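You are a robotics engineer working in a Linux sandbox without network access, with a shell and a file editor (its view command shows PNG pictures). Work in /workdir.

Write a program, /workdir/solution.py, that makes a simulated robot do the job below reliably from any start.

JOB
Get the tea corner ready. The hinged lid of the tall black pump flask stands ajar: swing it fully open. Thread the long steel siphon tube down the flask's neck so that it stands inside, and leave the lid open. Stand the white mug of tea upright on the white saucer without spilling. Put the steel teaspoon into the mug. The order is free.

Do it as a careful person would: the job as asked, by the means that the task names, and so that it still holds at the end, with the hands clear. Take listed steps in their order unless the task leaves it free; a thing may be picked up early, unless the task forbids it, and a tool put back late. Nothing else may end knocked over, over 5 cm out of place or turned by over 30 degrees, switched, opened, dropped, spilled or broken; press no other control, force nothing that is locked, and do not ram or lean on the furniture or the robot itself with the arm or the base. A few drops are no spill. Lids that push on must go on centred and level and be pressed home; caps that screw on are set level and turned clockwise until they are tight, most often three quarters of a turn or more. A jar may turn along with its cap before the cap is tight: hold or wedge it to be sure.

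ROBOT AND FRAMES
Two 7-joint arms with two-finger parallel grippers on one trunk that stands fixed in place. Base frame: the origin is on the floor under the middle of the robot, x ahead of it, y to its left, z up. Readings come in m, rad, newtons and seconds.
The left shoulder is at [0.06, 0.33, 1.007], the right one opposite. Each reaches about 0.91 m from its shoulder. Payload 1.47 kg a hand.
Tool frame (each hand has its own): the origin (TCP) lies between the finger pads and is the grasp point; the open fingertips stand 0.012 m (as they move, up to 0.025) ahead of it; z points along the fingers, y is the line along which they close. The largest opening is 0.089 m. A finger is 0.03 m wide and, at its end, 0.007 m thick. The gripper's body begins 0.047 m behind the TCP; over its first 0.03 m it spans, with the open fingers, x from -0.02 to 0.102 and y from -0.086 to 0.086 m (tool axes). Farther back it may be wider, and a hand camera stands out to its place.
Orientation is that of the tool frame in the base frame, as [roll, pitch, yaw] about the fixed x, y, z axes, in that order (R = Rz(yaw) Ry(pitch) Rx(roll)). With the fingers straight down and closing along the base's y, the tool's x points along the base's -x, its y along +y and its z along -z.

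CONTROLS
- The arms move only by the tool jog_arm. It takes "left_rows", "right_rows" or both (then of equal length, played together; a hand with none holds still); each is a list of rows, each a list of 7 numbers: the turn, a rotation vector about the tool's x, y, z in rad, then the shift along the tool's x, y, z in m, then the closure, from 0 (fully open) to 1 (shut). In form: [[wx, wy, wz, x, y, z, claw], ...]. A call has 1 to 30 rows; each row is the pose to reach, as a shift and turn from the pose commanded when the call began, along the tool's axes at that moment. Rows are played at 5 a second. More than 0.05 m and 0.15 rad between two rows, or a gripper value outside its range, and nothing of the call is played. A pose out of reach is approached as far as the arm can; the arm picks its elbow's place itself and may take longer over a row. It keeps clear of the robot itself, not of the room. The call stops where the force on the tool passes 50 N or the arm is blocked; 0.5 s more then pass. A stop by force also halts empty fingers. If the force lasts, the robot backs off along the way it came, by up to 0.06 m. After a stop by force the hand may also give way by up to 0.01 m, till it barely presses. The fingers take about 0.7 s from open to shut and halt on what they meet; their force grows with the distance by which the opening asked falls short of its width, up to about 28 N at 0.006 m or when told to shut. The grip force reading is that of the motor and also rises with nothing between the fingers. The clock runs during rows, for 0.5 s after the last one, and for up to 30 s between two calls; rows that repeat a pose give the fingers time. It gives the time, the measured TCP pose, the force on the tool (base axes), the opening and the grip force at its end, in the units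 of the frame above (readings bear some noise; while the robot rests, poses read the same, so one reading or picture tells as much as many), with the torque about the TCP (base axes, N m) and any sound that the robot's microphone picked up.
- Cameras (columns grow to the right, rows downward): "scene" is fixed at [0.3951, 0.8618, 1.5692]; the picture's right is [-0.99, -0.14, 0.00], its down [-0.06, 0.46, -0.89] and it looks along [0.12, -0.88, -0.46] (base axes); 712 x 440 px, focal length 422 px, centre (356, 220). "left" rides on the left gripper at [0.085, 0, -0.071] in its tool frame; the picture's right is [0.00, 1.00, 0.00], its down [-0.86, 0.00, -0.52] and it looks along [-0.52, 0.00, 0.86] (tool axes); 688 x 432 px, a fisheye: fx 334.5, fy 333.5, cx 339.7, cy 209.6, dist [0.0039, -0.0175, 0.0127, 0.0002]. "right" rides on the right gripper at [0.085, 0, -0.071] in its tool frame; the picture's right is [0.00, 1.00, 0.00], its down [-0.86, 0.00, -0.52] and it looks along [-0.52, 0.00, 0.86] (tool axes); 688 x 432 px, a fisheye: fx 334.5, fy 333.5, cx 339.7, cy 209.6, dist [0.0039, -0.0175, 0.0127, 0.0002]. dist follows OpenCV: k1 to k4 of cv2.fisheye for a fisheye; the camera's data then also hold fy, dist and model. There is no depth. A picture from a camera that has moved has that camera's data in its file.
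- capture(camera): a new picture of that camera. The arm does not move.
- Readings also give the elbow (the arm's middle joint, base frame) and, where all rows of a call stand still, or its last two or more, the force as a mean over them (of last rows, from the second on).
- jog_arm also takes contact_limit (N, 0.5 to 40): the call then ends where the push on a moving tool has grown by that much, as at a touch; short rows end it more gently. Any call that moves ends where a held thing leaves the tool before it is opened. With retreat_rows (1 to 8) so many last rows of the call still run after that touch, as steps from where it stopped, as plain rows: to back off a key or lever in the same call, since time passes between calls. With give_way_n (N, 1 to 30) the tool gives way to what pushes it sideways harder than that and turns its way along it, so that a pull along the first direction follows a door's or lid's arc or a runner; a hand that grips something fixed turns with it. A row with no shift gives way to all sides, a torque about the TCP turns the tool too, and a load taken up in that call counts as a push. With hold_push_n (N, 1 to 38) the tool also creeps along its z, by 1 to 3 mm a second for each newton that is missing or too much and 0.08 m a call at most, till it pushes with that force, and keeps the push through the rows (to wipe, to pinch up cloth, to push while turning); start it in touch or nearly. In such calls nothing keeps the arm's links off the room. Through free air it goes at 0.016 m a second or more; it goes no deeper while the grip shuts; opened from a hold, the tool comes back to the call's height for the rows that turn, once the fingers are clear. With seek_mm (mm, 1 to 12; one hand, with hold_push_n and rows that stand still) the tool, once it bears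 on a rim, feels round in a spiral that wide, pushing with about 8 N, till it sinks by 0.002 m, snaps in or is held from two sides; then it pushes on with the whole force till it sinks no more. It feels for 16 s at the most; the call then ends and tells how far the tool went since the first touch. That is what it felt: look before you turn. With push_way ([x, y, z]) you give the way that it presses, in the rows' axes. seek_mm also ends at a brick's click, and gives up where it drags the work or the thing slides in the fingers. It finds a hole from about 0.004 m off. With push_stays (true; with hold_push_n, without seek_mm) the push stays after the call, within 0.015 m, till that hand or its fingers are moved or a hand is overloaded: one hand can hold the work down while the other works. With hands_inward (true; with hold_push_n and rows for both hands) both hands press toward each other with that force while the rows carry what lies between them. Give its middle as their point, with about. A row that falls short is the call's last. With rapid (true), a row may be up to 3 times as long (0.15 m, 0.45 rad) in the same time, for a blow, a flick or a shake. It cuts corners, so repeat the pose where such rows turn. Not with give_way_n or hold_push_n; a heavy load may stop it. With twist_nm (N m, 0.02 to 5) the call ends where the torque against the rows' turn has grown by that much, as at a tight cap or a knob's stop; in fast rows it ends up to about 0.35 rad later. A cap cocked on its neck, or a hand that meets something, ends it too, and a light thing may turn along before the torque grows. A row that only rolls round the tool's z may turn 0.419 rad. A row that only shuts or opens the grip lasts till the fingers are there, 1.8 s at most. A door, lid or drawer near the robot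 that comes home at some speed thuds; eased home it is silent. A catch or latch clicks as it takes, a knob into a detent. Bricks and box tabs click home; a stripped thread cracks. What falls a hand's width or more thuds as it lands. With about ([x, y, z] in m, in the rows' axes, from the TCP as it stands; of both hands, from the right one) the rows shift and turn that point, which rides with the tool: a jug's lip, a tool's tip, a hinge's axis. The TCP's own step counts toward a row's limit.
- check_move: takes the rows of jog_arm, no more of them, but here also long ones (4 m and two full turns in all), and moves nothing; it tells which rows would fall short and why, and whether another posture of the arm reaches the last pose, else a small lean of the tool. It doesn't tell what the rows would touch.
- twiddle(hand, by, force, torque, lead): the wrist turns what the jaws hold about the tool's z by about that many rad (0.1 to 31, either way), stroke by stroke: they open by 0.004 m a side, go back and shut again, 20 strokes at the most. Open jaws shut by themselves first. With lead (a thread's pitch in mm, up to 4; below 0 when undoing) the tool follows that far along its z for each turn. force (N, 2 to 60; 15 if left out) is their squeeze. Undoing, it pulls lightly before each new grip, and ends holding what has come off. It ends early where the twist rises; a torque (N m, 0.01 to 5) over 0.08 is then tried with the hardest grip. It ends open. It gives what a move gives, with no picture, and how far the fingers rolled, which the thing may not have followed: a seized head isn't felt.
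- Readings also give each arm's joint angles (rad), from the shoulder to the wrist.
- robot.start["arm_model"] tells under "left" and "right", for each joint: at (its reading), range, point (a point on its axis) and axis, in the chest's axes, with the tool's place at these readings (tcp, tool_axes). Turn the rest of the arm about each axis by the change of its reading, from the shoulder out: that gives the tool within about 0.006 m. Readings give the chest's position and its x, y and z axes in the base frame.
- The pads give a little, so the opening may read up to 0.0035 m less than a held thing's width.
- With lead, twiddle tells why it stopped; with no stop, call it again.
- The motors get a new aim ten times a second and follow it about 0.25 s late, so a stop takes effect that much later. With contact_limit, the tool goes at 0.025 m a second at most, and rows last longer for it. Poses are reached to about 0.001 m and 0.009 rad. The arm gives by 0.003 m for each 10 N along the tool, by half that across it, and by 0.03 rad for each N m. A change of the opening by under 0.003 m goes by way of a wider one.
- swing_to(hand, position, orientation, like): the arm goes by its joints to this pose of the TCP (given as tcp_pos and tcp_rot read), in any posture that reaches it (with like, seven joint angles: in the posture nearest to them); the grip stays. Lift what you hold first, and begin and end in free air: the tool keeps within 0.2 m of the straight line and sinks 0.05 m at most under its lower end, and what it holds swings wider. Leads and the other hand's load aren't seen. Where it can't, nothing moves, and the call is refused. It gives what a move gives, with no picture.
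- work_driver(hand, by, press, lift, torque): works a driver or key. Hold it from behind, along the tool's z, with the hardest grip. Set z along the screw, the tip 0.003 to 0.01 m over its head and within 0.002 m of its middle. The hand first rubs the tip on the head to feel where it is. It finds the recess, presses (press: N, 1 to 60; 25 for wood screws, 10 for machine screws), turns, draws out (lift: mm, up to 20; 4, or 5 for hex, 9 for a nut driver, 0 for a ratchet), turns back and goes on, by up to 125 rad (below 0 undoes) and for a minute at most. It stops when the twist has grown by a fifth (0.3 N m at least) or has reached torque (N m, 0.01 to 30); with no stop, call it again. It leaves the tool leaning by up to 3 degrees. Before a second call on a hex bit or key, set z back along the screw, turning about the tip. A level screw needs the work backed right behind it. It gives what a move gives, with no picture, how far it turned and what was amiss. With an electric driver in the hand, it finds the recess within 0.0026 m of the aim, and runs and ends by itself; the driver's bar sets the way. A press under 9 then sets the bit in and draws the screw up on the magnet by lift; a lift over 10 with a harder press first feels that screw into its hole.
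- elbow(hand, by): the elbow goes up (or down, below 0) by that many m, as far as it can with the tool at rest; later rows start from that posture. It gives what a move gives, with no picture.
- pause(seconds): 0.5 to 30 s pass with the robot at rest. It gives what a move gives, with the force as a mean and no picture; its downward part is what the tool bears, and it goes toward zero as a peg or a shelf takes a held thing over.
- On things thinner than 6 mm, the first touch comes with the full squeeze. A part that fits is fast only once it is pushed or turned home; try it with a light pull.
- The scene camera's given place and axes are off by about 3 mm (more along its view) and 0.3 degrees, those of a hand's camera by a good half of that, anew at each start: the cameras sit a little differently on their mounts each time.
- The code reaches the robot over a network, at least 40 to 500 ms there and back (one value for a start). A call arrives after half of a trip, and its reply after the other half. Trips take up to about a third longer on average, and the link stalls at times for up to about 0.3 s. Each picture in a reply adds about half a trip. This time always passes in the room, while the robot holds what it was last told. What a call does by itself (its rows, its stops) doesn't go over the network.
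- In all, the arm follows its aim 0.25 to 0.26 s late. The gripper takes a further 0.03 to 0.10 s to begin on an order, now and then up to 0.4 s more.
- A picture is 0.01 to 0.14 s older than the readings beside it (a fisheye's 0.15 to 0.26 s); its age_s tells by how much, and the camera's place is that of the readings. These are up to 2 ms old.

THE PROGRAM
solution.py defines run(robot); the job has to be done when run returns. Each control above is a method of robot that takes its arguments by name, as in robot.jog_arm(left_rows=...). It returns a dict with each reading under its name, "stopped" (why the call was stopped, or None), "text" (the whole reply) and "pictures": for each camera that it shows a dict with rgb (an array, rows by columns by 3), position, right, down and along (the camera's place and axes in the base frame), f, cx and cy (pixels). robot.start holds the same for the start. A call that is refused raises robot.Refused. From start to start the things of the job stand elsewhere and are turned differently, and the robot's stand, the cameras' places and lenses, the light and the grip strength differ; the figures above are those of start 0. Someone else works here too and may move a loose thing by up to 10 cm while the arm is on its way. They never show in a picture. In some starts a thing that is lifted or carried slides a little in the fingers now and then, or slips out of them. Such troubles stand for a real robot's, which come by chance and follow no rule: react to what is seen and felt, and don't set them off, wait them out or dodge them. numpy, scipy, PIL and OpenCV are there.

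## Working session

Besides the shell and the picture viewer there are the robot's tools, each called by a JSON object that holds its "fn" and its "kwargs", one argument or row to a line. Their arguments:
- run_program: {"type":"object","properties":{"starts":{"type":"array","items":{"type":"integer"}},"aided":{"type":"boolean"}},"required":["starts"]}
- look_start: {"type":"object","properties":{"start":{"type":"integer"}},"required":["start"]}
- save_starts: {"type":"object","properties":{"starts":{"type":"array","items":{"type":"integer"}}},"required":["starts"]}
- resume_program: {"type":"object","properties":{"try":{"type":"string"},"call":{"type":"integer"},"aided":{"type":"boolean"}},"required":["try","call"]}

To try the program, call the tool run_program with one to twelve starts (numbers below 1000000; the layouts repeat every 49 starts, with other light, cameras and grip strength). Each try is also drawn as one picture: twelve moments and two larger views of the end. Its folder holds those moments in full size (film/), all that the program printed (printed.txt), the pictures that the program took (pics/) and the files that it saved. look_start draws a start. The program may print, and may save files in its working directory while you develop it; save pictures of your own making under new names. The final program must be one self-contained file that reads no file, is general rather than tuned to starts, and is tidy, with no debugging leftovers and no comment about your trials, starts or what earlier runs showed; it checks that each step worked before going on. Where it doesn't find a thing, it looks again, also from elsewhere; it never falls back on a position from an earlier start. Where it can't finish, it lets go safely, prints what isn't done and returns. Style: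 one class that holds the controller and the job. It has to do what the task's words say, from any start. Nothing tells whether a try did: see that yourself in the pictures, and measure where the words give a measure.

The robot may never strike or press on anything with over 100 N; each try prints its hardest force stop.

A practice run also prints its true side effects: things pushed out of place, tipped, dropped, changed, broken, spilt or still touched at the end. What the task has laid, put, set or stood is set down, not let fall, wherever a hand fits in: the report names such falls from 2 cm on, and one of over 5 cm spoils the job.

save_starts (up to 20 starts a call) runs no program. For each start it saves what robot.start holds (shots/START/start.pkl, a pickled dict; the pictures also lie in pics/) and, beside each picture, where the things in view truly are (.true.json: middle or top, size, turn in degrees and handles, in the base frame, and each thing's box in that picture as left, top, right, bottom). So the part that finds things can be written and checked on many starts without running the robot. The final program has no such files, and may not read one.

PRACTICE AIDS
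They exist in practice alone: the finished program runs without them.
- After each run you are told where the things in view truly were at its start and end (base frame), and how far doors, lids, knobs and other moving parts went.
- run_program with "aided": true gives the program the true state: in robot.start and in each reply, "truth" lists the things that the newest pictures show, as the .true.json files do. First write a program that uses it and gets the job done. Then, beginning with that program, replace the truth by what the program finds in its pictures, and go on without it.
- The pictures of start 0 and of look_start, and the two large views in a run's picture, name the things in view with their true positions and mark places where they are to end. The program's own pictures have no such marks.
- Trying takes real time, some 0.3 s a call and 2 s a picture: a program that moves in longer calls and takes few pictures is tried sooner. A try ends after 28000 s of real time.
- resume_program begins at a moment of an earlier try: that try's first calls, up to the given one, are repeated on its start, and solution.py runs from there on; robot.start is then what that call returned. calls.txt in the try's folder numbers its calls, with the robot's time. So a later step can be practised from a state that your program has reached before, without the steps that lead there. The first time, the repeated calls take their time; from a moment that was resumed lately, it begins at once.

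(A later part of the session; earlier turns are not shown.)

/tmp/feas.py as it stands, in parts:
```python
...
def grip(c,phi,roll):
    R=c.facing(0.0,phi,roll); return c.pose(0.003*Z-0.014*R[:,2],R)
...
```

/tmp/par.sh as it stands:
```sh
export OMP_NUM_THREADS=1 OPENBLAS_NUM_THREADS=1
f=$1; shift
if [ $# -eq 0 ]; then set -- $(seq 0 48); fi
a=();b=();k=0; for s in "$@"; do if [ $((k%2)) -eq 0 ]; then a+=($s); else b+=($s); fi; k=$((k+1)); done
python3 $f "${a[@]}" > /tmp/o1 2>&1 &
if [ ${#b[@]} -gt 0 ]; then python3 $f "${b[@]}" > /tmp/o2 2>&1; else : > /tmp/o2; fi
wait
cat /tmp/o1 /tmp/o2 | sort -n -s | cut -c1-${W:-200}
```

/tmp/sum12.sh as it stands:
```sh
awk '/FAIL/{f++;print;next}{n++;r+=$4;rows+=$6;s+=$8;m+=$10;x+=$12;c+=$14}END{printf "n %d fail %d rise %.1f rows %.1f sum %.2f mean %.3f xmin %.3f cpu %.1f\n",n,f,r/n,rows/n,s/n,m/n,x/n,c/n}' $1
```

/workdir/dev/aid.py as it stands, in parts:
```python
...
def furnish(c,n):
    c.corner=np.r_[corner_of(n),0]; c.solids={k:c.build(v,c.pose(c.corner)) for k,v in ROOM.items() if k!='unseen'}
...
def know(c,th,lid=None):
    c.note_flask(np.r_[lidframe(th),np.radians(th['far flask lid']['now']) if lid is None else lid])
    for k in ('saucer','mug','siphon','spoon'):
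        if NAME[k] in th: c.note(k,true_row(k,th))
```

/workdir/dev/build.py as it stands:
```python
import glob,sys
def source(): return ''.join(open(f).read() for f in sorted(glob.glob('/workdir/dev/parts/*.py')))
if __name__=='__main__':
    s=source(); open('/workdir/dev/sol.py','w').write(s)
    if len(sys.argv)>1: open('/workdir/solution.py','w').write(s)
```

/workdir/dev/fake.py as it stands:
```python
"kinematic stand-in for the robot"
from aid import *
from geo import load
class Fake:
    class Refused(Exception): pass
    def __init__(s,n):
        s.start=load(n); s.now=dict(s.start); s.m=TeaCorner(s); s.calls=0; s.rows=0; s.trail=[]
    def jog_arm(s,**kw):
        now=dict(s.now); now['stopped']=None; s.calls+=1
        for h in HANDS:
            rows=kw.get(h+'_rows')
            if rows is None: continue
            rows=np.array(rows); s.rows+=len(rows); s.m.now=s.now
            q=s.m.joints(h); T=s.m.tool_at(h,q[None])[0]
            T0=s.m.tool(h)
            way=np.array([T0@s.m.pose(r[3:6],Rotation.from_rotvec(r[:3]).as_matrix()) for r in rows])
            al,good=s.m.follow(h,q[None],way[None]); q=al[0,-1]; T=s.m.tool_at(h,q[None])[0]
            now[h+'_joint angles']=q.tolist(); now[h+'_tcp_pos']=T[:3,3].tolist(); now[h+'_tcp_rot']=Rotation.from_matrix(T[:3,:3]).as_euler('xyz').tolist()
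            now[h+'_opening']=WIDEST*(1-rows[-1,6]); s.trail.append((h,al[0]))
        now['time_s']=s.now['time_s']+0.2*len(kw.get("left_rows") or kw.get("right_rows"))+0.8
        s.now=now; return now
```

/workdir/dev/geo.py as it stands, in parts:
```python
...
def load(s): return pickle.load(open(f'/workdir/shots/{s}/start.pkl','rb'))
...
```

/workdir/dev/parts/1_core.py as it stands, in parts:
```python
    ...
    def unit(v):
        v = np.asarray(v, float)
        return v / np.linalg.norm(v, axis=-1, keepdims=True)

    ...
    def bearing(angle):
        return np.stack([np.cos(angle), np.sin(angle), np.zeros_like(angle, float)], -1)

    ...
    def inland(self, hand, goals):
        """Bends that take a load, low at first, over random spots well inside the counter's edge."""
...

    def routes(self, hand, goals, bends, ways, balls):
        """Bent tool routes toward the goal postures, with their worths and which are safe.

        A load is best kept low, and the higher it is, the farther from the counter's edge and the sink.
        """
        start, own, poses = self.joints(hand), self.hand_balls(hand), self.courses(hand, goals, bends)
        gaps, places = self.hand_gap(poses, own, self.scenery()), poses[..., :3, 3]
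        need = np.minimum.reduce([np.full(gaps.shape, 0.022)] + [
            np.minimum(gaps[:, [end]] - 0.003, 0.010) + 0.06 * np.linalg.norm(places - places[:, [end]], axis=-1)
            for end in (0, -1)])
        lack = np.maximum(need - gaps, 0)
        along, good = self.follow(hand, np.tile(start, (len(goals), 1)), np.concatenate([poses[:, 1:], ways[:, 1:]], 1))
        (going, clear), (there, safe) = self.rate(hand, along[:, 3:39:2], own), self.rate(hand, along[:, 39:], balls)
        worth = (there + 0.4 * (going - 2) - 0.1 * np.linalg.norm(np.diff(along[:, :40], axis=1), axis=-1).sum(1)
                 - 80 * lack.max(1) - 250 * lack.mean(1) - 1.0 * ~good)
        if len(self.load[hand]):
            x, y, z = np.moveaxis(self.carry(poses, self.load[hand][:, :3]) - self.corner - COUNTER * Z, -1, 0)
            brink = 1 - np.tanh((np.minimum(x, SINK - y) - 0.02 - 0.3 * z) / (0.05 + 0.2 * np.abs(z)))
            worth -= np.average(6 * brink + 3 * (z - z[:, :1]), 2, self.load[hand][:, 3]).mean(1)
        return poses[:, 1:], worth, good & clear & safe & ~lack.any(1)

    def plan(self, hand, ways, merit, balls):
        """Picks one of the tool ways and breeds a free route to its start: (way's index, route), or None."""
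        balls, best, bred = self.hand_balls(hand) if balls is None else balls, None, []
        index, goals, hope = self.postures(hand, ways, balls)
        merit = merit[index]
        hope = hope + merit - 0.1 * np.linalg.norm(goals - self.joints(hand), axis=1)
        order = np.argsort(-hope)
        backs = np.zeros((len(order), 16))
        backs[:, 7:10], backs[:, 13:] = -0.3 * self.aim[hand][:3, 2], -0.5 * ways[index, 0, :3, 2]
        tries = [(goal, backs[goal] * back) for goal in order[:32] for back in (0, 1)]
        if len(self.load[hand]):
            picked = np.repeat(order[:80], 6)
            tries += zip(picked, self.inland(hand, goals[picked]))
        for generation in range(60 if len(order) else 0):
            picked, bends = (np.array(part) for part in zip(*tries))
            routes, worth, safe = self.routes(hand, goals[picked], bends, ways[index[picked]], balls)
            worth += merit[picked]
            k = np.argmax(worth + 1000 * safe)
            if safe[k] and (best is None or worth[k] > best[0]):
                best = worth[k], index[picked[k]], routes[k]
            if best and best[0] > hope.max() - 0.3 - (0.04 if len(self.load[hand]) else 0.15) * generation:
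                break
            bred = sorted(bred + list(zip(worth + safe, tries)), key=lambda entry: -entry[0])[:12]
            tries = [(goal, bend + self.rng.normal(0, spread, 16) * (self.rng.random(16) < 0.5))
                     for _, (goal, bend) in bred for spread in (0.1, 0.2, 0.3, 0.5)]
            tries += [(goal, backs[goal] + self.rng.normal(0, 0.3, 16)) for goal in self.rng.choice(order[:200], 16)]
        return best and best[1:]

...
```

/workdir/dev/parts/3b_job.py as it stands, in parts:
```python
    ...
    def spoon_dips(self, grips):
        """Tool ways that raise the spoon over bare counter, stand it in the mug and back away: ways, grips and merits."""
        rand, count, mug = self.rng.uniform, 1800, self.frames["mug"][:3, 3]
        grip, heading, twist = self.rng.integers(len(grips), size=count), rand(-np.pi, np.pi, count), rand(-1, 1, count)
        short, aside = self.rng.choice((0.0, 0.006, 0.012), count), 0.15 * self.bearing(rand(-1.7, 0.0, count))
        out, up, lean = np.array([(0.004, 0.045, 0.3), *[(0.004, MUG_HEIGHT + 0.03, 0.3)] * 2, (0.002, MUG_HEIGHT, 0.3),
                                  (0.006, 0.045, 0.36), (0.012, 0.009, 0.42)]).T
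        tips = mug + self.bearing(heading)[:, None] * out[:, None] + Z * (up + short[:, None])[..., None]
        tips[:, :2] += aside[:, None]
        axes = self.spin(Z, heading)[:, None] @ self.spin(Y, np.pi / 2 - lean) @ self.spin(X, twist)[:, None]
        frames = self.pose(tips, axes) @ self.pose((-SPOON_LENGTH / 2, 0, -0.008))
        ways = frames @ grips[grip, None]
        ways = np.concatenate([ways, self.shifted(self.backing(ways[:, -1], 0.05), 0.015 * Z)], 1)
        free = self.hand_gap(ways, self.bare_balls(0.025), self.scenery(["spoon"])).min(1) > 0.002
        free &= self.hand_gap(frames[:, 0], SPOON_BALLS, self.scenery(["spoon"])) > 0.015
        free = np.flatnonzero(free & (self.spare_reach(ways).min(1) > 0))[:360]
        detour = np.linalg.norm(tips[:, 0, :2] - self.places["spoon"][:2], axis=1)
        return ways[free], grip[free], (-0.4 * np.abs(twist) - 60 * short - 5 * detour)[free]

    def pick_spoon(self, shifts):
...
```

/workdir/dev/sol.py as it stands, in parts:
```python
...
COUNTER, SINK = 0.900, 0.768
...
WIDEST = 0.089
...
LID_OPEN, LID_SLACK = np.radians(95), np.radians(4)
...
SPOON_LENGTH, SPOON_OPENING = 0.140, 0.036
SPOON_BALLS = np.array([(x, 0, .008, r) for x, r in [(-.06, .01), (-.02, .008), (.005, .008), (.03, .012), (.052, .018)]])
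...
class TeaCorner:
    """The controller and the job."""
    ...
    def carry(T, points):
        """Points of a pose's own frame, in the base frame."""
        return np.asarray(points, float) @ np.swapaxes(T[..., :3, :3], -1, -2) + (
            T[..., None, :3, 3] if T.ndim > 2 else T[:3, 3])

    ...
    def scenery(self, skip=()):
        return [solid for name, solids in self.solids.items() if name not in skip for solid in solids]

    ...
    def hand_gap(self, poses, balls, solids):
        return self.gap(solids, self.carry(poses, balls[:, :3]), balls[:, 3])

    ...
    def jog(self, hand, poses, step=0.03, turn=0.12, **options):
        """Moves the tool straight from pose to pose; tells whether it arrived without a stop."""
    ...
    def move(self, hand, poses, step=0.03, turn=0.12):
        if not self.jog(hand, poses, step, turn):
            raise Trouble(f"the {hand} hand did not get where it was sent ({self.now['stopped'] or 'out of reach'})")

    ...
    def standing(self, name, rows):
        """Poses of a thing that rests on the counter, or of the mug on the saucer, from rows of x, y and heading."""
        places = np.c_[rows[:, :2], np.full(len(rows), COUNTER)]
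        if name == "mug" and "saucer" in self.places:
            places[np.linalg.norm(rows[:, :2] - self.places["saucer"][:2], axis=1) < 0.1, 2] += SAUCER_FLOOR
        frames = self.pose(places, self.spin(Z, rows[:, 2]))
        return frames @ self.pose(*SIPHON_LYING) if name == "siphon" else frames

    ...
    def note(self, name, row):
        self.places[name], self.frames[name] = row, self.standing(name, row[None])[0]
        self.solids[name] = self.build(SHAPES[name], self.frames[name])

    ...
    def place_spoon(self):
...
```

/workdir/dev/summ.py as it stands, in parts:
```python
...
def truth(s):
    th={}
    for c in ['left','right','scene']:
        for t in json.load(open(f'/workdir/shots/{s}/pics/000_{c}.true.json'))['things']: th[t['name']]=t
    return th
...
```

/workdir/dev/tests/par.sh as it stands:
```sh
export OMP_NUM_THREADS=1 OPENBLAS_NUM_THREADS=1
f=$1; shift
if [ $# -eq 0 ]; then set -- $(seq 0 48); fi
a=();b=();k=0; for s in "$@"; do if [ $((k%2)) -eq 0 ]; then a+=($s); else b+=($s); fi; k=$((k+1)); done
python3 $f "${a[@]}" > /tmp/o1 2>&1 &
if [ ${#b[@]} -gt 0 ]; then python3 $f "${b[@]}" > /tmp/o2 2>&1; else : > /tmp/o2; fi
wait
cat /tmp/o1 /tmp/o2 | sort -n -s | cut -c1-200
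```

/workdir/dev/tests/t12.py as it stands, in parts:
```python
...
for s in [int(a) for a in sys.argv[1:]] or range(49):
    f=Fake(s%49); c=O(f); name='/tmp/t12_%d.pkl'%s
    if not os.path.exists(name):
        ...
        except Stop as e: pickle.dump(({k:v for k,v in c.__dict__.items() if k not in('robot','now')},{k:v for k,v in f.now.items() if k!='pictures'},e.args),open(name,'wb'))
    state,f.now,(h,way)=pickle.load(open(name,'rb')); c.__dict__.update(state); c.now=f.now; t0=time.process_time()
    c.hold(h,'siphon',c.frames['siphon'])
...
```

```bash
cd /workdir && cat > dev/tests/t13.py <<'E'
"exposure of the carried spoon near the edge: id<49 as laid out; else moved <=10cm"
import sys; sys.path.insert(0,'/workdir/dev')
from fake import *
class O(TeaCorner):
    def confirm(s,h): s.k=len(s.trail)-1
    def check(s,n,h): pass
    def find(s,n,k=1): pass
    def watch(s): pass
    def ease(s,h,poses,limit,step=.005): s.move(h,poses); return 0.002
    def take(s,h,n,way,w): s.move(h,way); s.claw[h]=1-(w[0]+0.008)/WIDEST; s.jog(h,[s.aim[h]]); s.trail=[s.aim[h]]; s.k=0
    def let_go(s,h,o,way):
        P=np.array(s.trail)@np.linalg.inv(s.grip); c=P[:,:3,3]-s.corner; out=np.linalg.norm(P[:,:2,3]-s.places['mug'][:2],axis=1)>0.04
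        d=np.minimum(c[:,0],SINK-c[:,1]); risk=0.5*np.exp(-d/(0.015+0.25*np.maximum(c[:,2]-.9,0)))*out
        s.line='%s rows %d sum %.2f route %.2f xmin %.3f aside %.3f short %.0f from %.2f %.2f mug %.2f %.2f'%(h[0],len(P),risk.sum(),risk[:s.k].sum(),c[:s.k+1,0].min(),c[s.k,0],1000*(s.carry(P[-1],[.07,0,.008])[2]-.915),*c[0,:2],*(s.places['mug']-s.corner)[:2]); TeaCorner.let_go(s,h,o,way)
for s in [int(a) for a in sys.argv[1:]] or range(49):
    f=Fake(s%49); c=O(f); furnish(c,s%49); th=truth(s%49); know(c,th,LID_OPEN); del c.solids['siphon']; rng=np.random.default_rng(s)
    c.note('mug',np.r_[c.places['saucer'][:2],c.places['mug'][2]]); p=c.places['spoon']; t0=time.time()
    while s>=49:
        a=rng.uniform(-3.14,3.14); row=p+np.r_[rng.uniform(.03,.1)*np.array([np.cos(a),np.sin(a)]),0]
        if c.hand_gap(c.standing('spoon',row[None]),SPOON_BALLS,c.scenery(['counter','spoon']))[0]>0 and row[0]>c.corner[0]+.01: c.note('spoon',row); break
    try: c.place_spoon()
    except Trouble as e: c.line='FAIL '+str(e)
    print(s,c.line,'%.0fs'%(time.time()-t0),flush=True)
E
cat > /tmp/sum13.sh <<'E'
awk '/FAIL/{f++;print;next}{n++;rows+=$4;s+=$6;r+=$8;x+=$10;a+=$12;sh+=$14}END{printf "n %d fail %d rows %.1f sum %.2f route %.2f xmin %.3f aside %.3f short %.1f\n",n,f,rows/n,s/n,r/n,x/n,a/n,sh/n}' $1
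E
time bash dev/tests/par.sh dev/tests/t13.py > /tmp/s0.txt; cat /tmp/s0.txt; bash /tmp/sum13.sh /tmp/s0.txt
```

```text
0 r rows 54 sum 0.45 route 0.03 xmin 0.181 aside 0.219 short 12 from 0.19 0.54 mug 0.11 0.68 2s
1 l rows 56 sum 0.88 route 0.05 xmin 0.142 aside 0.142 short 6 from 0.19 0.54 mug 0.06 0.70 2s
2 r rows 50 sum 0.46 route 0.04 xmin 0.190 aside 0.211 short 6 from 0.19 0.54 mug 0.11 0.68 2s
3 l rows 52 sum 1.05 route 0.06 xmin 0.123 aside 0.123 short 12 from 0.13 0.53 mug 0.08 0.69 2s
4 l rows 50 sum 0.51 route 0.03 xmin 0.183 aside 0.183 short 6 from 0.21 0.45 mug 0.11 0.67 2s
5 l rows 47 sum 0.29 route 0.01 xmin 0.190 aside 0.217 short 12 from 0.19 0.54 mug 0.13 0.66 2s
6 l rows 55 sum 0.58 route 0.02 xmin 0.180 aside 0.180 short 6 from 0.19 0.54 mug 0.08 0.67 2s
7 l rows 49 sum 0.40 route 0.04 xmin 0.184 aside 0.185 short 6 from 0.25 0.43 mug 0.13 0.68 2s
8 r rows 43 sum 0.35 route 0.03 xmin 0.167 aside 0.243 short 12 from 0.17 0.54 mug 0.13 0.66 2s
9 r rows 54 sum 0.34 route 0.03 xmin 0.188 aside 0.188 short 6 from 0.28 0.40 mug 0.11 0.68 2s
10 l rows 52 sum 0.52 route 0.04 xmin 0.176 aside 0.176 short 12 from 0.21 0.53 mug 0.07 0.69 2s
11 r rows 55 sum 0.42 route 0.02 xmin 0.190 aside 0.204 short 0 from 0.19 0.54 mug 0.09 0.67 2s
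12 l rows 52 sum 0.19 route 0.01 xmin 0.227 aside 0.227 short 6 from 0.28 0.42 mug 0.11 0.62 2s
13 l rows 48 sum 0.61 route 0.03 xmin 0.163 aside 0.165 short 12 from 0.16 0.52 mug 0.09 0.66 2s
14 l rows 55 sum 0.61 route 0.08 xmin 0.108 aside 0.148 short 12 from 0.11 0.53 mug 0.15 0.66 2s
15 l rows 53 sum 0.45 route 0.03 xmin 0.188 aside 0.188 short 12 from 0.19 0.54 mug 0.13 0.66 2s
16 l rows 51 sum 0.73 route 0.05 xmin 0.144 aside 0.144 short 12 from 0.19 0.54 mug 0.12 0.69 2s
17 l rows 53 sum 0.47 route 0.04 xmin 0.184 aside 0.184 short 12 from 0.24 0.44 mug 0.13 0.68 2s
18 l rows 42 sum 0.47 route 0.02 xmin 0.180 aside 0.180 short 6 from 0.23 0.56 mug 0.11 0.67 2s
19 l rows 49 sum 0.38 route 0.03 xmin 0.186 aside 0.189 short 12 from 0.19 0.54 mug 0.13 0.68 2s
20 l rows 55 sum 0.29 route 0.03 xmin 0.172 aside 0.208 short 0 from 0.17 0.54 mug 0.15 0.66 2s
21 r rows 70 sum 0.28 route 0.02 xmin 0.212 aside 0.259 short 0 from 0.21 0.53 mug 0.11 0.64 2s
22 l rows 54 sum 0.80 route 0.21 xmin 0.044 aside 0.158 short 12 from 0.04 0.38 mug 0.12 0.63 3s
23 r rows 83 sum 0.56 route 0.05 xmin 0.168 aside 0.225 short 12 from 0.17 0.53 mug 0.10 0.68 3s
24 l rows 72 sum 1.50 route 0.32 xmin 0.054 aside 0.085 short 12 from 0.05 0.54 mug 0.08 0.69 3s
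25 l rows 43 sum 0.47 route 0.05 xmin 0.083 aside 0.149 short -0 from 0.08 0.54 mug 0.13 0.66 3s
26 r rows 49 sum 0.29 route 0.02 xmin 0.190 aside 0.191 short 12 from 0.19 0.54 mug 0.15 0.68 2s
27 l rows 53 sum 0.57 route 0.04 xmin 0.160 aside 0.160 short 12 from 0.21 0.52 mug 0.12 0.69 2s
28 l rows 39 sum 0.57 route 0.04 xmin 0.157 aside 0.157 short 12 from 0.19 0.54 mug 0.13 0.67 2s
29 r rows 41 sum 0.63 route 0.02 xmin 0.202 aside 0.273 short 6 from 0.20 0.56 mug 0.12 0.69 3s
30 r rows 60 sum 1.51 route 1.15 xmin 0.015 aside 0.168 short -0 from 0.01 0.63 mug 0.14 0.67 4s
31 r rows 89 sum 0.58 route 0.18 xmin 0.050 aside 0.189 short 12 from 0.05 0.47 mug 0.11 0.69 4s
32 l rows 67 sum 0.56 route 0.08 xmin 0.088 aside 0.153 short -0 from 0.09 0.52 mug 0.13 0.68 3s
33 r rows 62 sum 0.60 route 0.12 xmin 0.066 aside 0.154 short 6 from 0.07 0.38 mug 0.10 0.67 3s
34 l rows 41 sum 0.53 route 0.03 xmin 0.164 aside 0.164 short 6 from 0.20 0.52 mug 0.08 0.68 2s
35 l rows 39 sum 0.48 route 0.02 xmin 0.186 aside 0.186 short 6 from 0.24 0.51 mug 0.07 0.68 2s
36 l rows 86 sum 0.63 route 0.08 xmin 0.158 aside 0.158 short 6 from 0.23 0.37 mug 0.10 0.68 2s
37 l rows 56 sum 1.88 route 0.92 xmin 0.013 aside 0.131 short 12 from 0.01 0.47 mug 0.09 0.67 3s
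38 l rows 91 sum 0.56 route 0.05 xmin 0.183 aside 0.183 short 6 from 0.24 0.53 mug 0.07 0.66 3s
39 l rows 50 sum 0.30 route 0.01 xmin 0.190 aside 0.217 short 12 from 0.19 0.54 mug 0.15 0.66 2s
40 l rows 49 sum 0.64 route 0.03 xmin 0.211 aside 0.270 short 6 from 0.26 0.57 mug 0.11 0.66 2s
41 l rows 40 sum 0.45 route 0.02 xmin 0.180 aside 0.180 short 12 from 0.22 0.50 mug 0.12 0.70 2s
42 r rows 48 sum 0.53 route 0.02 xmin 0.163 aside 0.234 short 12 from 0.16 0.55 mug 0.14 0.70 2s
43 r rows 68 sum 1.16 route 0.37 xmin 0.043 aside 0.115 short 12 from 0.04 0.41 mug 0.08 0.63 3s
44 l rows 58 sum 1.88 route 0.57 xmin 0.025 aside 0.092 short 0 from 0.02 0.48 mug 0.09 0.68 3s
45 r rows 79 sum 0.64 route 0.07 xmin 0.175 aside 0.247 short 6 from 0.21 0.53 mug 0.12 0.70 4s
46 l rows 41 sum 0.22 route 0.01 xmin 0.212 aside 0.212 short 0 from 0.23 0.49 mug 0.15 0.67 2s
47 l rows 39 sum 0.61 route 0.04 xmin 0.159 aside 0.159 short 6 from 0.19 0.54 mug 0.10 0.67 2s
48 l rows 59 sum 0.42 route 0.02 xmin 0.176 aside 0.176 short 12 from 0.21 0.43 mug 0.16 0.70 2s
n 49 fail 0 rows 55.1 sum 0.62 route 0.11 xmin 0.150 aside 0.183 short 8.0
real	0m56.834s
user	1m42.821s
sys	0m7.135s
```

```bash
cd /workdir && python3 - <<'E'
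import re
p='dev/tests/t13.py'; t=open(p).read()
t=t.replace("c=P[:,:3,3]-s.corner; out","c=P[:,:3,3]-s.corner; c[:,:2]+=0.07*(P[:,:2,0]-s.unit(P[:,:2,0])); out")
open(p,'w').write(t)
E
bash dev/tests/par.sh dev/tests/t13.py > /tmp/s0.txt; bash /tmp/sum13.sh /tmp/s0.txt; grep '^47' /tmp/s0.txt
python3 - <<'E'
p='/workdir/dev/parts/1_core.py'; t=open(p).read()
a='''            x, y, z = np.moveaxis(self.carry(poses, self.load[hand][:, :3]) - self.corner - COUNTER * Z, -1, 0)
            brink = 1 - np.tanh((np.minimum(x, SINK - y) - 0.02 - 0.3 * z) / (0.05 + 0.2 * np.abs(z)))
            worth -= np.average(6 * brink + 3 * (z - z[:, :1]), 2, self.load[hand][:, 3]).mean(1)
'''
b='''            load = self.carry(poses, self.load[hand][:, :3])
            worth -= np.average(6 * self.brink(load) + 3 * (load - load[:, :1])[..., 2], 2, self.load[hand][:, 3]).mean(1)
'''
assert a in t; t=t.replace(a,b)
a='''    def routes(self, hand, goals, bends, ways, balls):
        """Bent tool routes toward the goal postures, with their worths and which are safe.

        A load is best kept low, and the higher it is, the farther from the counter's edge and the sink.
        """
'''
b='''    def brink(self, points):
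        """How near these points are, for their height, to the counter's edge or the sink: 0 far inside, 2 beyond."""
        x, y, z = np.moveaxis(points - self.corner - COUNTER * Z, -1, 0)
        return 1 - np.tanh((np.minimum(x, SINK - y) - 0.02 - 0.3 * z) / (0.05 + 0.2 * np.abs(z)))

    def routes(self, hand, goals, bends, ways, balls):
        """Bent tool routes toward the goal postures, their worths and which are safe; a load is best kept low and inland."""
'''
assert a in t; t=t.replace(a,b); open(p,'w').write(t)
p='/workdir/dev/parts/3b_job.py'; t=open(p).read()
a='''        return ways[free], grip[free], (-0.4 * np.abs(twist) - 60 * short - 5 * detour)[free]
'''
b='''        toppled = self.brink(tips[:, :3] - SPOON_LENGTH / 2 * self.bearing(heading)[:, None]).mean(1)
        return ways[free], grip[free], (-0.4 * np.abs(twist) - 60 * short - 5 * detour - 4 * toppled)[free]
'''
assert a in t; t=t.replace(a,b); open(p,'w').write(t)
E
python3 dev/build.py; bash dev/tests/par.sh dev/tests/t13.py > /tmp/s1.txt; bash /tmp/sum13.sh /tmp/s1.txt; paste <(cut -d' ' -f1-14 /tmp/s0.txt) <(cut -d' ' -f2-14 /tmp/s1.txt)
```

```text
n 49 fail 0 rows 55.1 sum 0.77 route 0.11 xmin 0.145 aside 0.191 short 8.0
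47 l rows 39 sum 1.17 route 0.08 xmin 0.119 aside 0.119 short 6 from 0.19 0.54 mug 0.10 0.67 2s
n 49 fail 0 rows 58.6 sum 0.38 route 0.09 xmin 0.161 aside 0.226 short 5.6
0 r rows 54 sum 0.90 route 0.05 xmin 0.181 aside 0.241 short 12	l rows 54 sum 0.29 route 0.04 xmin 0.190 aside 0.217 short 0
1 l rows 56 sum 1.24 route 0.08 xmin 0.121 aside 0.121 short 6	l rows 96 sum 0.47 route 0.03 xmin 0.190 aside 0.240 short 6
2 r rows 50 sum 1.03 route 0.09 xmin 0.190 aside 0.214 short 6	l rows 58 sum 0.21 route 0.01 xmin 0.190 aside 0.266 short 6
3 l rows 52 sum 1.73 route 0.10 xmin 0.092 aside 0.092 short 12	l rows 61 sum 0.85 route 0.06 xmin 0.125 aside 0.140 short 6
4 l rows 50 sum 0.51 route 0.03 xmin 0.184 aside 0.184 short 6	l rows 44 sum 0.58 route 0.03 xmin 0.171 aside 0.171 short 6
5 l rows 47 sum 0.40 route 0.02 xmin 0.190 aside 0.196 short 12	l rows 54 sum 0.18 route 0.02 xmin 0.190 aside 0.290 short 6
6 l rows 55 sum 0.53 route 0.02 xmin 0.181 aside 0.186 short 6	l rows 56 sum 0.31 route 0.02 xmin 0.190 aside 0.219 short 6
7 l rows 49 sum 0.62 route 0.05 xmin 0.157 aside 0.157 short 6	l rows 45 sum 0.21 route 0.02 xmin 0.192 aside 0.248 short 6
8 r rows 43 sum 0.45 route 0.03 xmin 0.167 aside 0.288 short 12	l rows 49 sum 0.18 route 0.02 xmin 0.167 aside 0.257 short 12
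9 r rows 54 sum 0.73 route 0.06 xmin 0.173 aside 0.173 short 6	r rows 89 sum 0.33 route 0.02 xmin 0.230 aside 0.284 short 12
10 l rows 52 sum 0.47 route 0.04 xmin 0.211 aside 0.225 short 12	l rows 50 sum 0.39 route 0.02 xmin 0.203 aside 0.222 short 6
11 r rows 55 sum 0.95 route 0.04 xmin 0.190 aside 0.214 short 0	l rows 53 sum 0.31 route 0.05 xmin 0.171 aside 0.238 short 6
12 l rows 52 sum 0.38 route 0.02 xmin 0.242 aside 0.242 short 6	l rows 45 sum 0.13 route 0.01 xmin 0.261 aside 0.261 short 6
13 l rows 48 sum 0.90 route 0.05 xmin 0.141 aside 0.141 short 12	r rows 61 sum 0.24 route 0.02 xmin 0.163 aside 0.225 short -0
14 l rows 55 sum 0.45 route 0.08 xmin 0.108 aside 0.170 short 12	l rows 57 sum 0.23 route 0.03 xmin 0.108 aside 0.218 short 6
15 l rows 53 sum 0.55 route 0.04 xmin 0.175 aside 0.177 short 12	l rows 55 sum 0.21 route 0.02 xmin 0.190 aside 0.243 short 6
16 l rows 51 sum 0.84 route 0.07 xmin 0.135 aside 0.135 short 12	l rows 56 sum 0.34 route 0.12 xmin 0.178 aside 0.226 short 0
17 l rows 53 sum 0.54 route 0.05 xmin 0.175 aside 0.175 short 12	l rows 54 sum 0.30 route 0.04 xmin 0.195 aside 0.217 short 6
18 l rows 42 sum 0.93 route 0.04 xmin 0.137 aside 0.137 short 6	l rows 42 sum 0.23 route 0.02 xmin 0.233 aside 0.246 short 6
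19 l rows 49 sum 0.58 route 0.04 xmin 0.163 aside 0.163 short 12	l rows 57 sum 0.34 route 0.02 xmin 0.190 aside 0.194 short 6
20 l rows 55 sum 0.18 route 0.03 xmin 0.172 aside 0.243 short 0	l rows 55 sum 0.18 route 0.03 xmin 0.172 aside 0.243 short 0
21 r rows 70 sum 0.21 route 0.02 xmin 0.212 aside 0.305 short 0	l rows 89 sum 0.24 route 0.03 xmin 0.211 aside 0.227 short 6
22 l rows 54 sum 1.01 route 0.22 xmin 0.044 aside 0.140 short 12	l rows 58 sum 0.41 route 0.18 xmin 0.044 aside 0.205 short 12
23 r rows 83 sum 0.75 route 0.04 xmin 0.168 aside 0.270 short 12	l rows 54 sum 0.37 route 0.04 xmin 0.168 aside 0.201 short 6
24 l rows 72 sum 0.97 route 0.24 xmin 0.054 aside 0.123 short 12	l rows 87 sum 0.47 route 0.16 xmin 0.053 aside 0.218 short 6
25 l rows 43 sum 0.24 route 0.03 xmin 0.083 aside 0.197 short -0	l rows 41 sum 0.19 route 0.03 xmin 0.083 aside 0.238 short 0
26 r rows 49 sum 0.55 route 0.03 xmin 0.178 aside 0.178 short 12	l rows 51 sum 0.44 route 0.07 xmin 0.146 aside 0.184 short 6
27 l rows 53 sum 0.86 route 0.08 xmin 0.135 aside 0.135 short 12	l rows 54 sum 0.38 route 0.04 xmin 0.197 aside 0.210 short 6
28 l rows 39 sum 1.01 route 0.08 xmin 0.122 aside 0.122 short 12	l rows 54 sum 0.22 route 0.02 xmin 0.171 aside 0.231 short 0
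29 r rows 41 sum 0.83 route 0.03 xmin 0.202 aside 0.319 short 6	r rows 40 sum 0.30 route 0.01 xmin 0.202 aside 0.287 short 6
30 r rows 60 sum 1.45 route 1.14 xmin 0.015 aside 0.216 short -0	l rows 67 sum 1.56 route 1.02 xmin 0.015 aside 0.164 short 6
31 r rows 89 sum 0.49 route 0.16 xmin 0.050 aside 0.238 short 12	l rows 88 sum 0.48 route 0.17 xmin 0.050 aside 0.191 short 6
32 l rows 67 sum 0.39 route 0.06 xmin 0.088 aside 0.175 short -0	l rows 61 sum 0.40 route 0.07 xmin 0.088 aside 0.175 short -0
33 r rows 62 sum 0.41 route 0.09 xmin 0.066 aside 0.203 short 6	l rows 49 sum 0.45 route 0.07 xmin 0.066 aside 0.181 short 6
34 l rows 41 sum 0.54 route 0.02 xmin 0.202 aside 0.207 short 6	l rows 87 sum 0.47 route 0.07 xmin 0.158 aside 0.194 short 6
35 l rows 39 sum 0.45 route 0.01 xmin 0.190 aside 0.190 short 6	l rows 39 sum 0.30 route 0.01 xmin 0.206 aside 0.222 short 6
36 l rows 86 sum 0.84 route 0.08 xmin 0.138 aside 0.138 short 6	l rows 56 sum 0.27 route 0.05 xmin 0.228 aside 0.248 short 6
37 l rows 56 sum 2.26 route 0.94 xmin 0.013 aside 0.111 short 12	l rows 53 sum 1.38 route 0.95 xmin 0.013 aside 0.170 short 6
38 l rows 91 sum 0.72 route 0.07 xmin 0.168 aside 0.168 short 6	l rows 94 sum 0.41 route 0.06 xmin 0.240 aside 0.269 short 12
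39 l rows 50 sum 0.35 route 0.02 xmin 0.190 aside 0.207 short 12	l rows 54 sum 0.25 route 0.07 xmin 0.156 aside 0.227 short 6
40 l rows 49 sum 1.01 route 0.06 xmin 0.214 aside 0.311 short 6	l rows 53 sum 0.19 route 0.01 xmin 0.243 aside 0.270 short 0
41 l rows 40 sum 0.63 route 0.03 xmin 0.158 aside 0.158 short 12	l rows 40 sum 0.30 route 0.02 xmin 0.193 aside 0.209 short 6
42 r rows 48 sum 0.83 route 0.03 xmin 0.163 aside 0.274 short 12	l rows 46 sum 0.23 route 0.02 xmin 0.153 aside 0.261 short 6
43 r rows 68 sum 0.66 route 0.30 xmin 0.043 aside 0.162 short 12	r rows 63 sum 0.43 route 0.16 xmin 0.043 aside 0.203 short 12
44 l rows 58 sum 2.55 route 0.62 xmin 0.025 aside 0.070 short 0	l rows 57 sum 0.92 route 0.49 xmin 0.025 aside 0.173 short 6
45 r rows 79 sum 0.70 route 0.07 xmin 0.174 aside 0.296 short 6	l rows 58 sum 0.24 route 0.02 xmin 0.205 aside 0.244 short 6
46 l rows 41 sum 0.35 route 0.01 xmin 0.220 aside 0.250 short 0	l rows 38 sum 0.24 route 0.02 xmin 0.230 aside 0.296 short 12
47 l rows 39 sum 1.17 route 0.08 xmin 0.119 aside 0.119 short 6	l rows 77 sum 0.28 route 0.03 xmin 0.190 aside 0.260 short 6
48 l rows 59 sum 0.51 route 0.03 xmin 0.206 aside 0.221 short 12	l rows 70 sum 0.23 route 0.04 xmin 0.206 aside 0.261 short 0
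```

```bash
cd /workdir && bash dev/tests/par.sh dev/tests/t12.py > /tmp/r.txt; bash /tmp/sum12.sh /tmp/r.txt; sort -k8 -n -r /tmp/r.txt | head -16; cat > /tmp/t12v.py <<'E'
t=open('/workdir/dev/tests/t12.py').read()
t+='''    Q=np.array(c.trail)@np.linalg.inv(c.grip); T=c.carry(Q,[-.2*Z])[:,0]-c.corner
    print('flask',np.round(c.frames['flask'][:2,3]-c.corner[:2],2),'spout',np.round(c.frames['flask'][:2,0],1))
    for k in range(0,len(P),5): print(k,np.round(P[k],2),np.round(T[k],2),np.round(c.trail[k][:3,2],1),'%.2f'%risk[k])
'''
exec(t)
E
dev/py /tmp/t12v.py 25 7 8 0
```

```text
n 49 fail 0 rise 30.5 rows 50.4 sum 3.89 mean 0.073 xmin 0.186 cpu 4.8
7 r r 45 rows 79 sum 37.4 mean 0.47 xmin 0.04 cpu 7
25 r r 16 rows 43 sum 24.0 mean 0.56 xmin 0.01 cpu 6
8 r r 16 rows 60 sum 17.0 mean 0.28 xmin 0.07 cpu 6
0 r r 16 rows 55 sum 11.0 mean 0.20 xmin 0.07 cpu 7
14 r r 45 rows 50 sum 9.1 mean 0.18 xmin 0.10 cpu 6
38 r r 16 rows 39 sum 9.0 mean 0.23 xmin 0.11 cpu 6
40 r r 16 rows 52 sum 8.8 mean 0.17 xmin 0.12 cpu 6
31 r r 45 rows 72 sum 7.8 mean 0.11 xmin 0.10 cpu 6
3 r r 45 rows 49 sum 5.3 mean 0.11 xmin 0.15 cpu 6
28 r r 45 rows 49 sum 5.2 mean 0.11 xmin 0.15 cpu 5
30 r r 45 rows 37 sum 4.8 mean 0.13 xmin 0.12 cpu 6
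41 r r 16 rows 54 sum 3.6 mean 0.07 xmin 0.18 cpu 5
10 r r 45 rows 47 sum 3.6 mean 0.08 xmin 0.16 cpu 5
12 r r 16 rows 39 sum 2.9 mean 0.07 xmin 0.13 cpu 6
11 r r 16 rows 53 sum 2.9 mean 0.06 xmin 0.18 cpu 4
39 r r 30 rows 48 sum 2.8 mean 0.06 xmin 0.20 cpu 5
25 r r 16 rows 43 sum 24.0 mean 0.56 xmin 0.01 cpu 7
flask [0.24 0.32] spout [0. 1.]
0 [0.12 0.31 0.92] [0.12 0.48 0.9 ] [ 0.   0.6 -0.8] 0.00
5 [0.11 0.31 0.97] [0.13 0.48 0.96] [ 0.   0.6 -0.8] 0.03
10 [0.08 0.36 0.98] [0.16 0.51 0.96] [ 0.1  0.6 -0.8] 0.08
15 [0.03 0.42 1.  ] [0.14 0.55 0.97] [ 0.2  0.6 -0.8] 0.69
20 [0.02 0.46 1.09] [0.12 0.59 1.05] [ 0.3  0.5 -0.8] 0.86
25 [0.04 0.46 1.17] [0.13 0.58 1.11] [ 0.4  0.2 -0.9] 0.83
30 [0.06 0.43 1.23] [0.15 0.54 1.15] [ 0.5  0.  -0.9] 0.81
35 [0.07 0.38 1.31] [0.18 0.47 1.2 ] [ 0.5 -0.3 -0.8] 0.81
40 [0.09 0.32 1.34] [0.21 0.36 1.23] [ 0.5 -0.6 -0.6] 0.76
7 r r 45 rows 79 sum 37.4 mean 0.47 xmin 0.04 cpu 7
flask [0.3  0.23] spout [ 0.2 -1. ]
0 [0.12 0.31 0.92] [0.12 0.48 0.9 ] [ 0.   0.1 -1. ] 0.00
5 [0.12 0.34 0.94] [0.13 0.51 0.93] [-0.   0.1 -1. ] 0.00
10 [0.11 0.43 0.95] [0.14 0.59 0.96] [-0.   0.3 -1. ] 0.01
15 [0.09 0.49 0.96] [0.15 0.64 0.99] [-0.1  0.4 -0.9] 0.04
20 [0.07 0.54 0.97] [0.16 0.68 1.01] [-0.1  0.6 -0.8] 0.17
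25 [0.05 0.57 0.99] [0.17 0.69 1.02] [-0.1  0.7 -0.7] 0.43
30 [0.04 0.59 1.02] [0.18 0.68 1.03] [-0.1  0.7 -0.6] 0.62
35 [0.04 0.59 1.04] [0.2  0.65 1.03] [-0.1  0.8 -0.6] 0.69
40 [0.04 0.58 1.08] [0.21 0.61 1.05] [-0.1  0.9 -0.5] 0.71
45 [0.05 0.55 1.13] [0.21 0.56 1.07] [ 0.   0.9 -0.4] 0.71
50 [0.07 0.51 1.18] [0.21 0.5  1.09] [ 0.1  0.9 -0.3] 0.71
55 [0.07 0.45 1.23] [0.21 0.43 1.12] [ 0.2  0.9 -0.2] 0.73
60 [0.07 0.38 1.28] [0.19 0.35 1.16] [ 0.4  0.9 -0.2] 0.77
65 [0.07 0.31 1.33] [0.16 0.28 1.19] [ 0.5  0.9 -0.2] 0.84
70 [0.12 0.28 1.35] [0.2  0.24 1.21] [ 0.6  0.8 -0.2] 0.67
75 [0.18 0.27 1.36] [0.26 0.23 1.21] [ 0.6  0.8 -0.2] 0.35
8 r r 16 rows 60 sum 17.0 mean 0.28 xmin 0.07 cpu 5
flask [0.26 0.29] spout [ 0.2 -1. ]
0 [0.12 0.31 0.92] [0.12 0.48 0.9 ] [ 0.1  0.6 -0.8] 0.00
5 [0.12 0.29 0.95] [0.12 0.46 0.94] [ 0.1  0.6 -0.8] 0.01
10 [0.13 0.23 0.99] [0.13 0.4  0.96] [ 0.2  0.6 -0.8] 0.01
15 [0.15 0.21 1.01] [0.15 0.36 0.95] [ 0.4  0.4 -0.8] 0.01
20 [0.15 0.2  1.05] [0.15 0.33 0.94] [ 0.6  0.3 -0.7] 0.02
25 [0.14 0.21 1.09] [0.15 0.31 0.95] [ 0.7  0.3 -0.6] 0.07
30 [0.14 0.2  1.13] [0.15 0.28 0.98] [ 0.8  0.3 -0.6] 0.15
35 [0.13 0.2  1.17] [0.16 0.25 1.01] [ 0.8  0.3 -0.5] 0.28
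40 [0.12 0.2  1.21] [0.16 0.23 1.05] [ 0.8  0.3 -0.4] 0.45
45 [0.1  0.2  1.26] [0.17 0.21 1.1 ] [ 0.8  0.4 -0.4] 0.63
50 [0.08 0.2  1.3 ] [0.17 0.21 1.16] [ 0.8  0.5 -0.3] 0.77
55 [0.08 0.23 1.32] [0.2  0.24 1.2 ] [ 0.8  0.6 -0.2] 0.77
0 r r 16 rows 55 sum 11.0 mean 0.20 xmin 0.07 cpu 7
flask [0.25 0.23] spout [0.1 1. ]
0 [0.08 0.35 0.92] [0.08 0.52 0.9 ] [ 0.   0.2 -1. ] 0.02
5 [0.09 0.37 0.95] [0.09 0.54 0.93] [ 0.   0.2 -1. ] 0.03
10 [0.11 0.43 0.98] [0.11 0.6  0.96] [ 0.   0.2 -1. ] 0.02
15 [0.14 0.49 1.01] [0.15 0.66 0.99] [ 0.1  0.2 -1. ] 0.01
20 [0.2  0.48 0.99] [0.21 0.65 0.97] [ 0.4  0.2 -0.9] 0.00
25 [0.21 0.46 1.02] [0.24 0.62 0.96] [ 0.7 -0.  -0.8] 0.00
30 [0.19 0.41 1.11] [0.24 0.54 1.01] [ 0.7 -0.3 -0.7] 0.02
35 [0.17 0.38 1.17] [0.23 0.48 1.04] [ 0.6 -0.5 -0.6] 0.10
40 [0.14 0.35 1.23] [0.22 0.41 1.09] [ 0.5 -0.7 -0.4] 0.33
45 [0.1  0.34 1.29] [0.19 0.35 1.15] [ 0.4 -0.9 -0.2] 0.68
50 [0.08 0.33 1.33] [0.19 0.29 1.2 ] [ 0.3 -1.   0. ] 0.77
```

```bash
cd /workdir && cp dev/parts/1_core.py /tmp/core_keep.py && cat > /tmp/multi.py <<'E'
t=open('/workdir/dev/tests/t12.py').read()
t=t.replace("name='/tmp/t12_%d.pkl'%s","name='/tmp/t12_%d.pkl'%(s%49)").replace("c.now=f.now; t0","c.now=f.now; c.rng=np.random.default_rng(s); t0")
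exec(t)
E
IDS=$(for k in 1 2 3 4; do for s in 7 25 8 0 14 38 40 31 3; do echo $((s+49*k)); done; done)
bash dev/tests/par.sh /tmp/multi.py $IDS > /tmp/m0.txt; bash /tmp/sum12.sh /tmp/m0.txt
python3 - <<'E'
p='/workdir/dev/parts/1_core.py'; t=open(p).read()
a="zip(worth + safe, tries)"; assert a in t
open(p,'w').write(t.replace(a,"zip(worth + 3 * safe, tries)"))
E
python3 dev/build.py; bash dev/tests/par.sh /tmp/multi.py $IDS > /tmp/m1.txt; bash /tmp/sum12.sh /tmp/m1.txt
cp /tmp/core_keep.py dev/parts/1_core.py; python3 dev/build.py
for f in m0 m1; do awk '{a[$1%49]=a[$1%49]" "$10"/"$4}END{for(k in a)print k,a[k]}' /tmp/$f.txt | sort -n; done
```

```text
n 36 fail 0 rise 28.9 rows 55.5 sum 8.75 mean 0.166 xmin 0.111 cpu 6.8
n 36 fail 0 rise 28.9 rows 53.1 sum 9.39 mean 0.184 xmin 0.107 cpu 6.6
0  0.07/16 0.14/16 0.10/16 0.10/16
3  0.07/45 0.08/45 0.09/45 0.07/45
7  0.17/45 0.11/45 0.13/45 0.09/45
8  0.18/16 0.29/16 0.43/16 0.20/16
14  0.18/45 0.18/45 0.12/45 0.14/45
25  0.40/16 0.21/16 0.31/16 0.41/16
31  0.05/45 0.08/45 0.10/45 0.09/45
38  0.10/16 0.13/16 0.27/16 0.18/16
40  0.13/16 0.18/16 0.17/16 0.23/16
0  0.08/16 0.14/16 0.12/16 0.10/16
3  0.07/45 0.11/45 0.08/45 0.07/45
7  0.18/45 0.12/45 0.15/45 0.15/45
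8  0.32/16 0.33/16 0.30/16 0.22/16
14  0.17/45 0.19/45 0.19/45 0.14/45
25  0.40/16 0.23/16 0.36/16 0.37/16
31  0.08/45 0.09/45 0.10/45 0.20/45
38  0.13/16 0.28/16 0.27/16 0.20/16
40  0.15/16 0.17/16 0.17/16 0.20/16
```

```bash
cd /workdir && bash dev/tests/par.sh dev/tests/t13.py $(seq 49 97) > /tmp/s2.txt; bash /tmp/sum13.sh /tmp/s2.txt; python3 dev/build.py x && cp solution.py dev/old/sol_043.py && cp -r dev/parts dev/old/parts_043 && awk 'length>130' solution.py
```

```text
n 49 fail 0 rows 60.1 sum 0.32 route 0.05 xmin 0.166 aside 0.234 short 5.9
```

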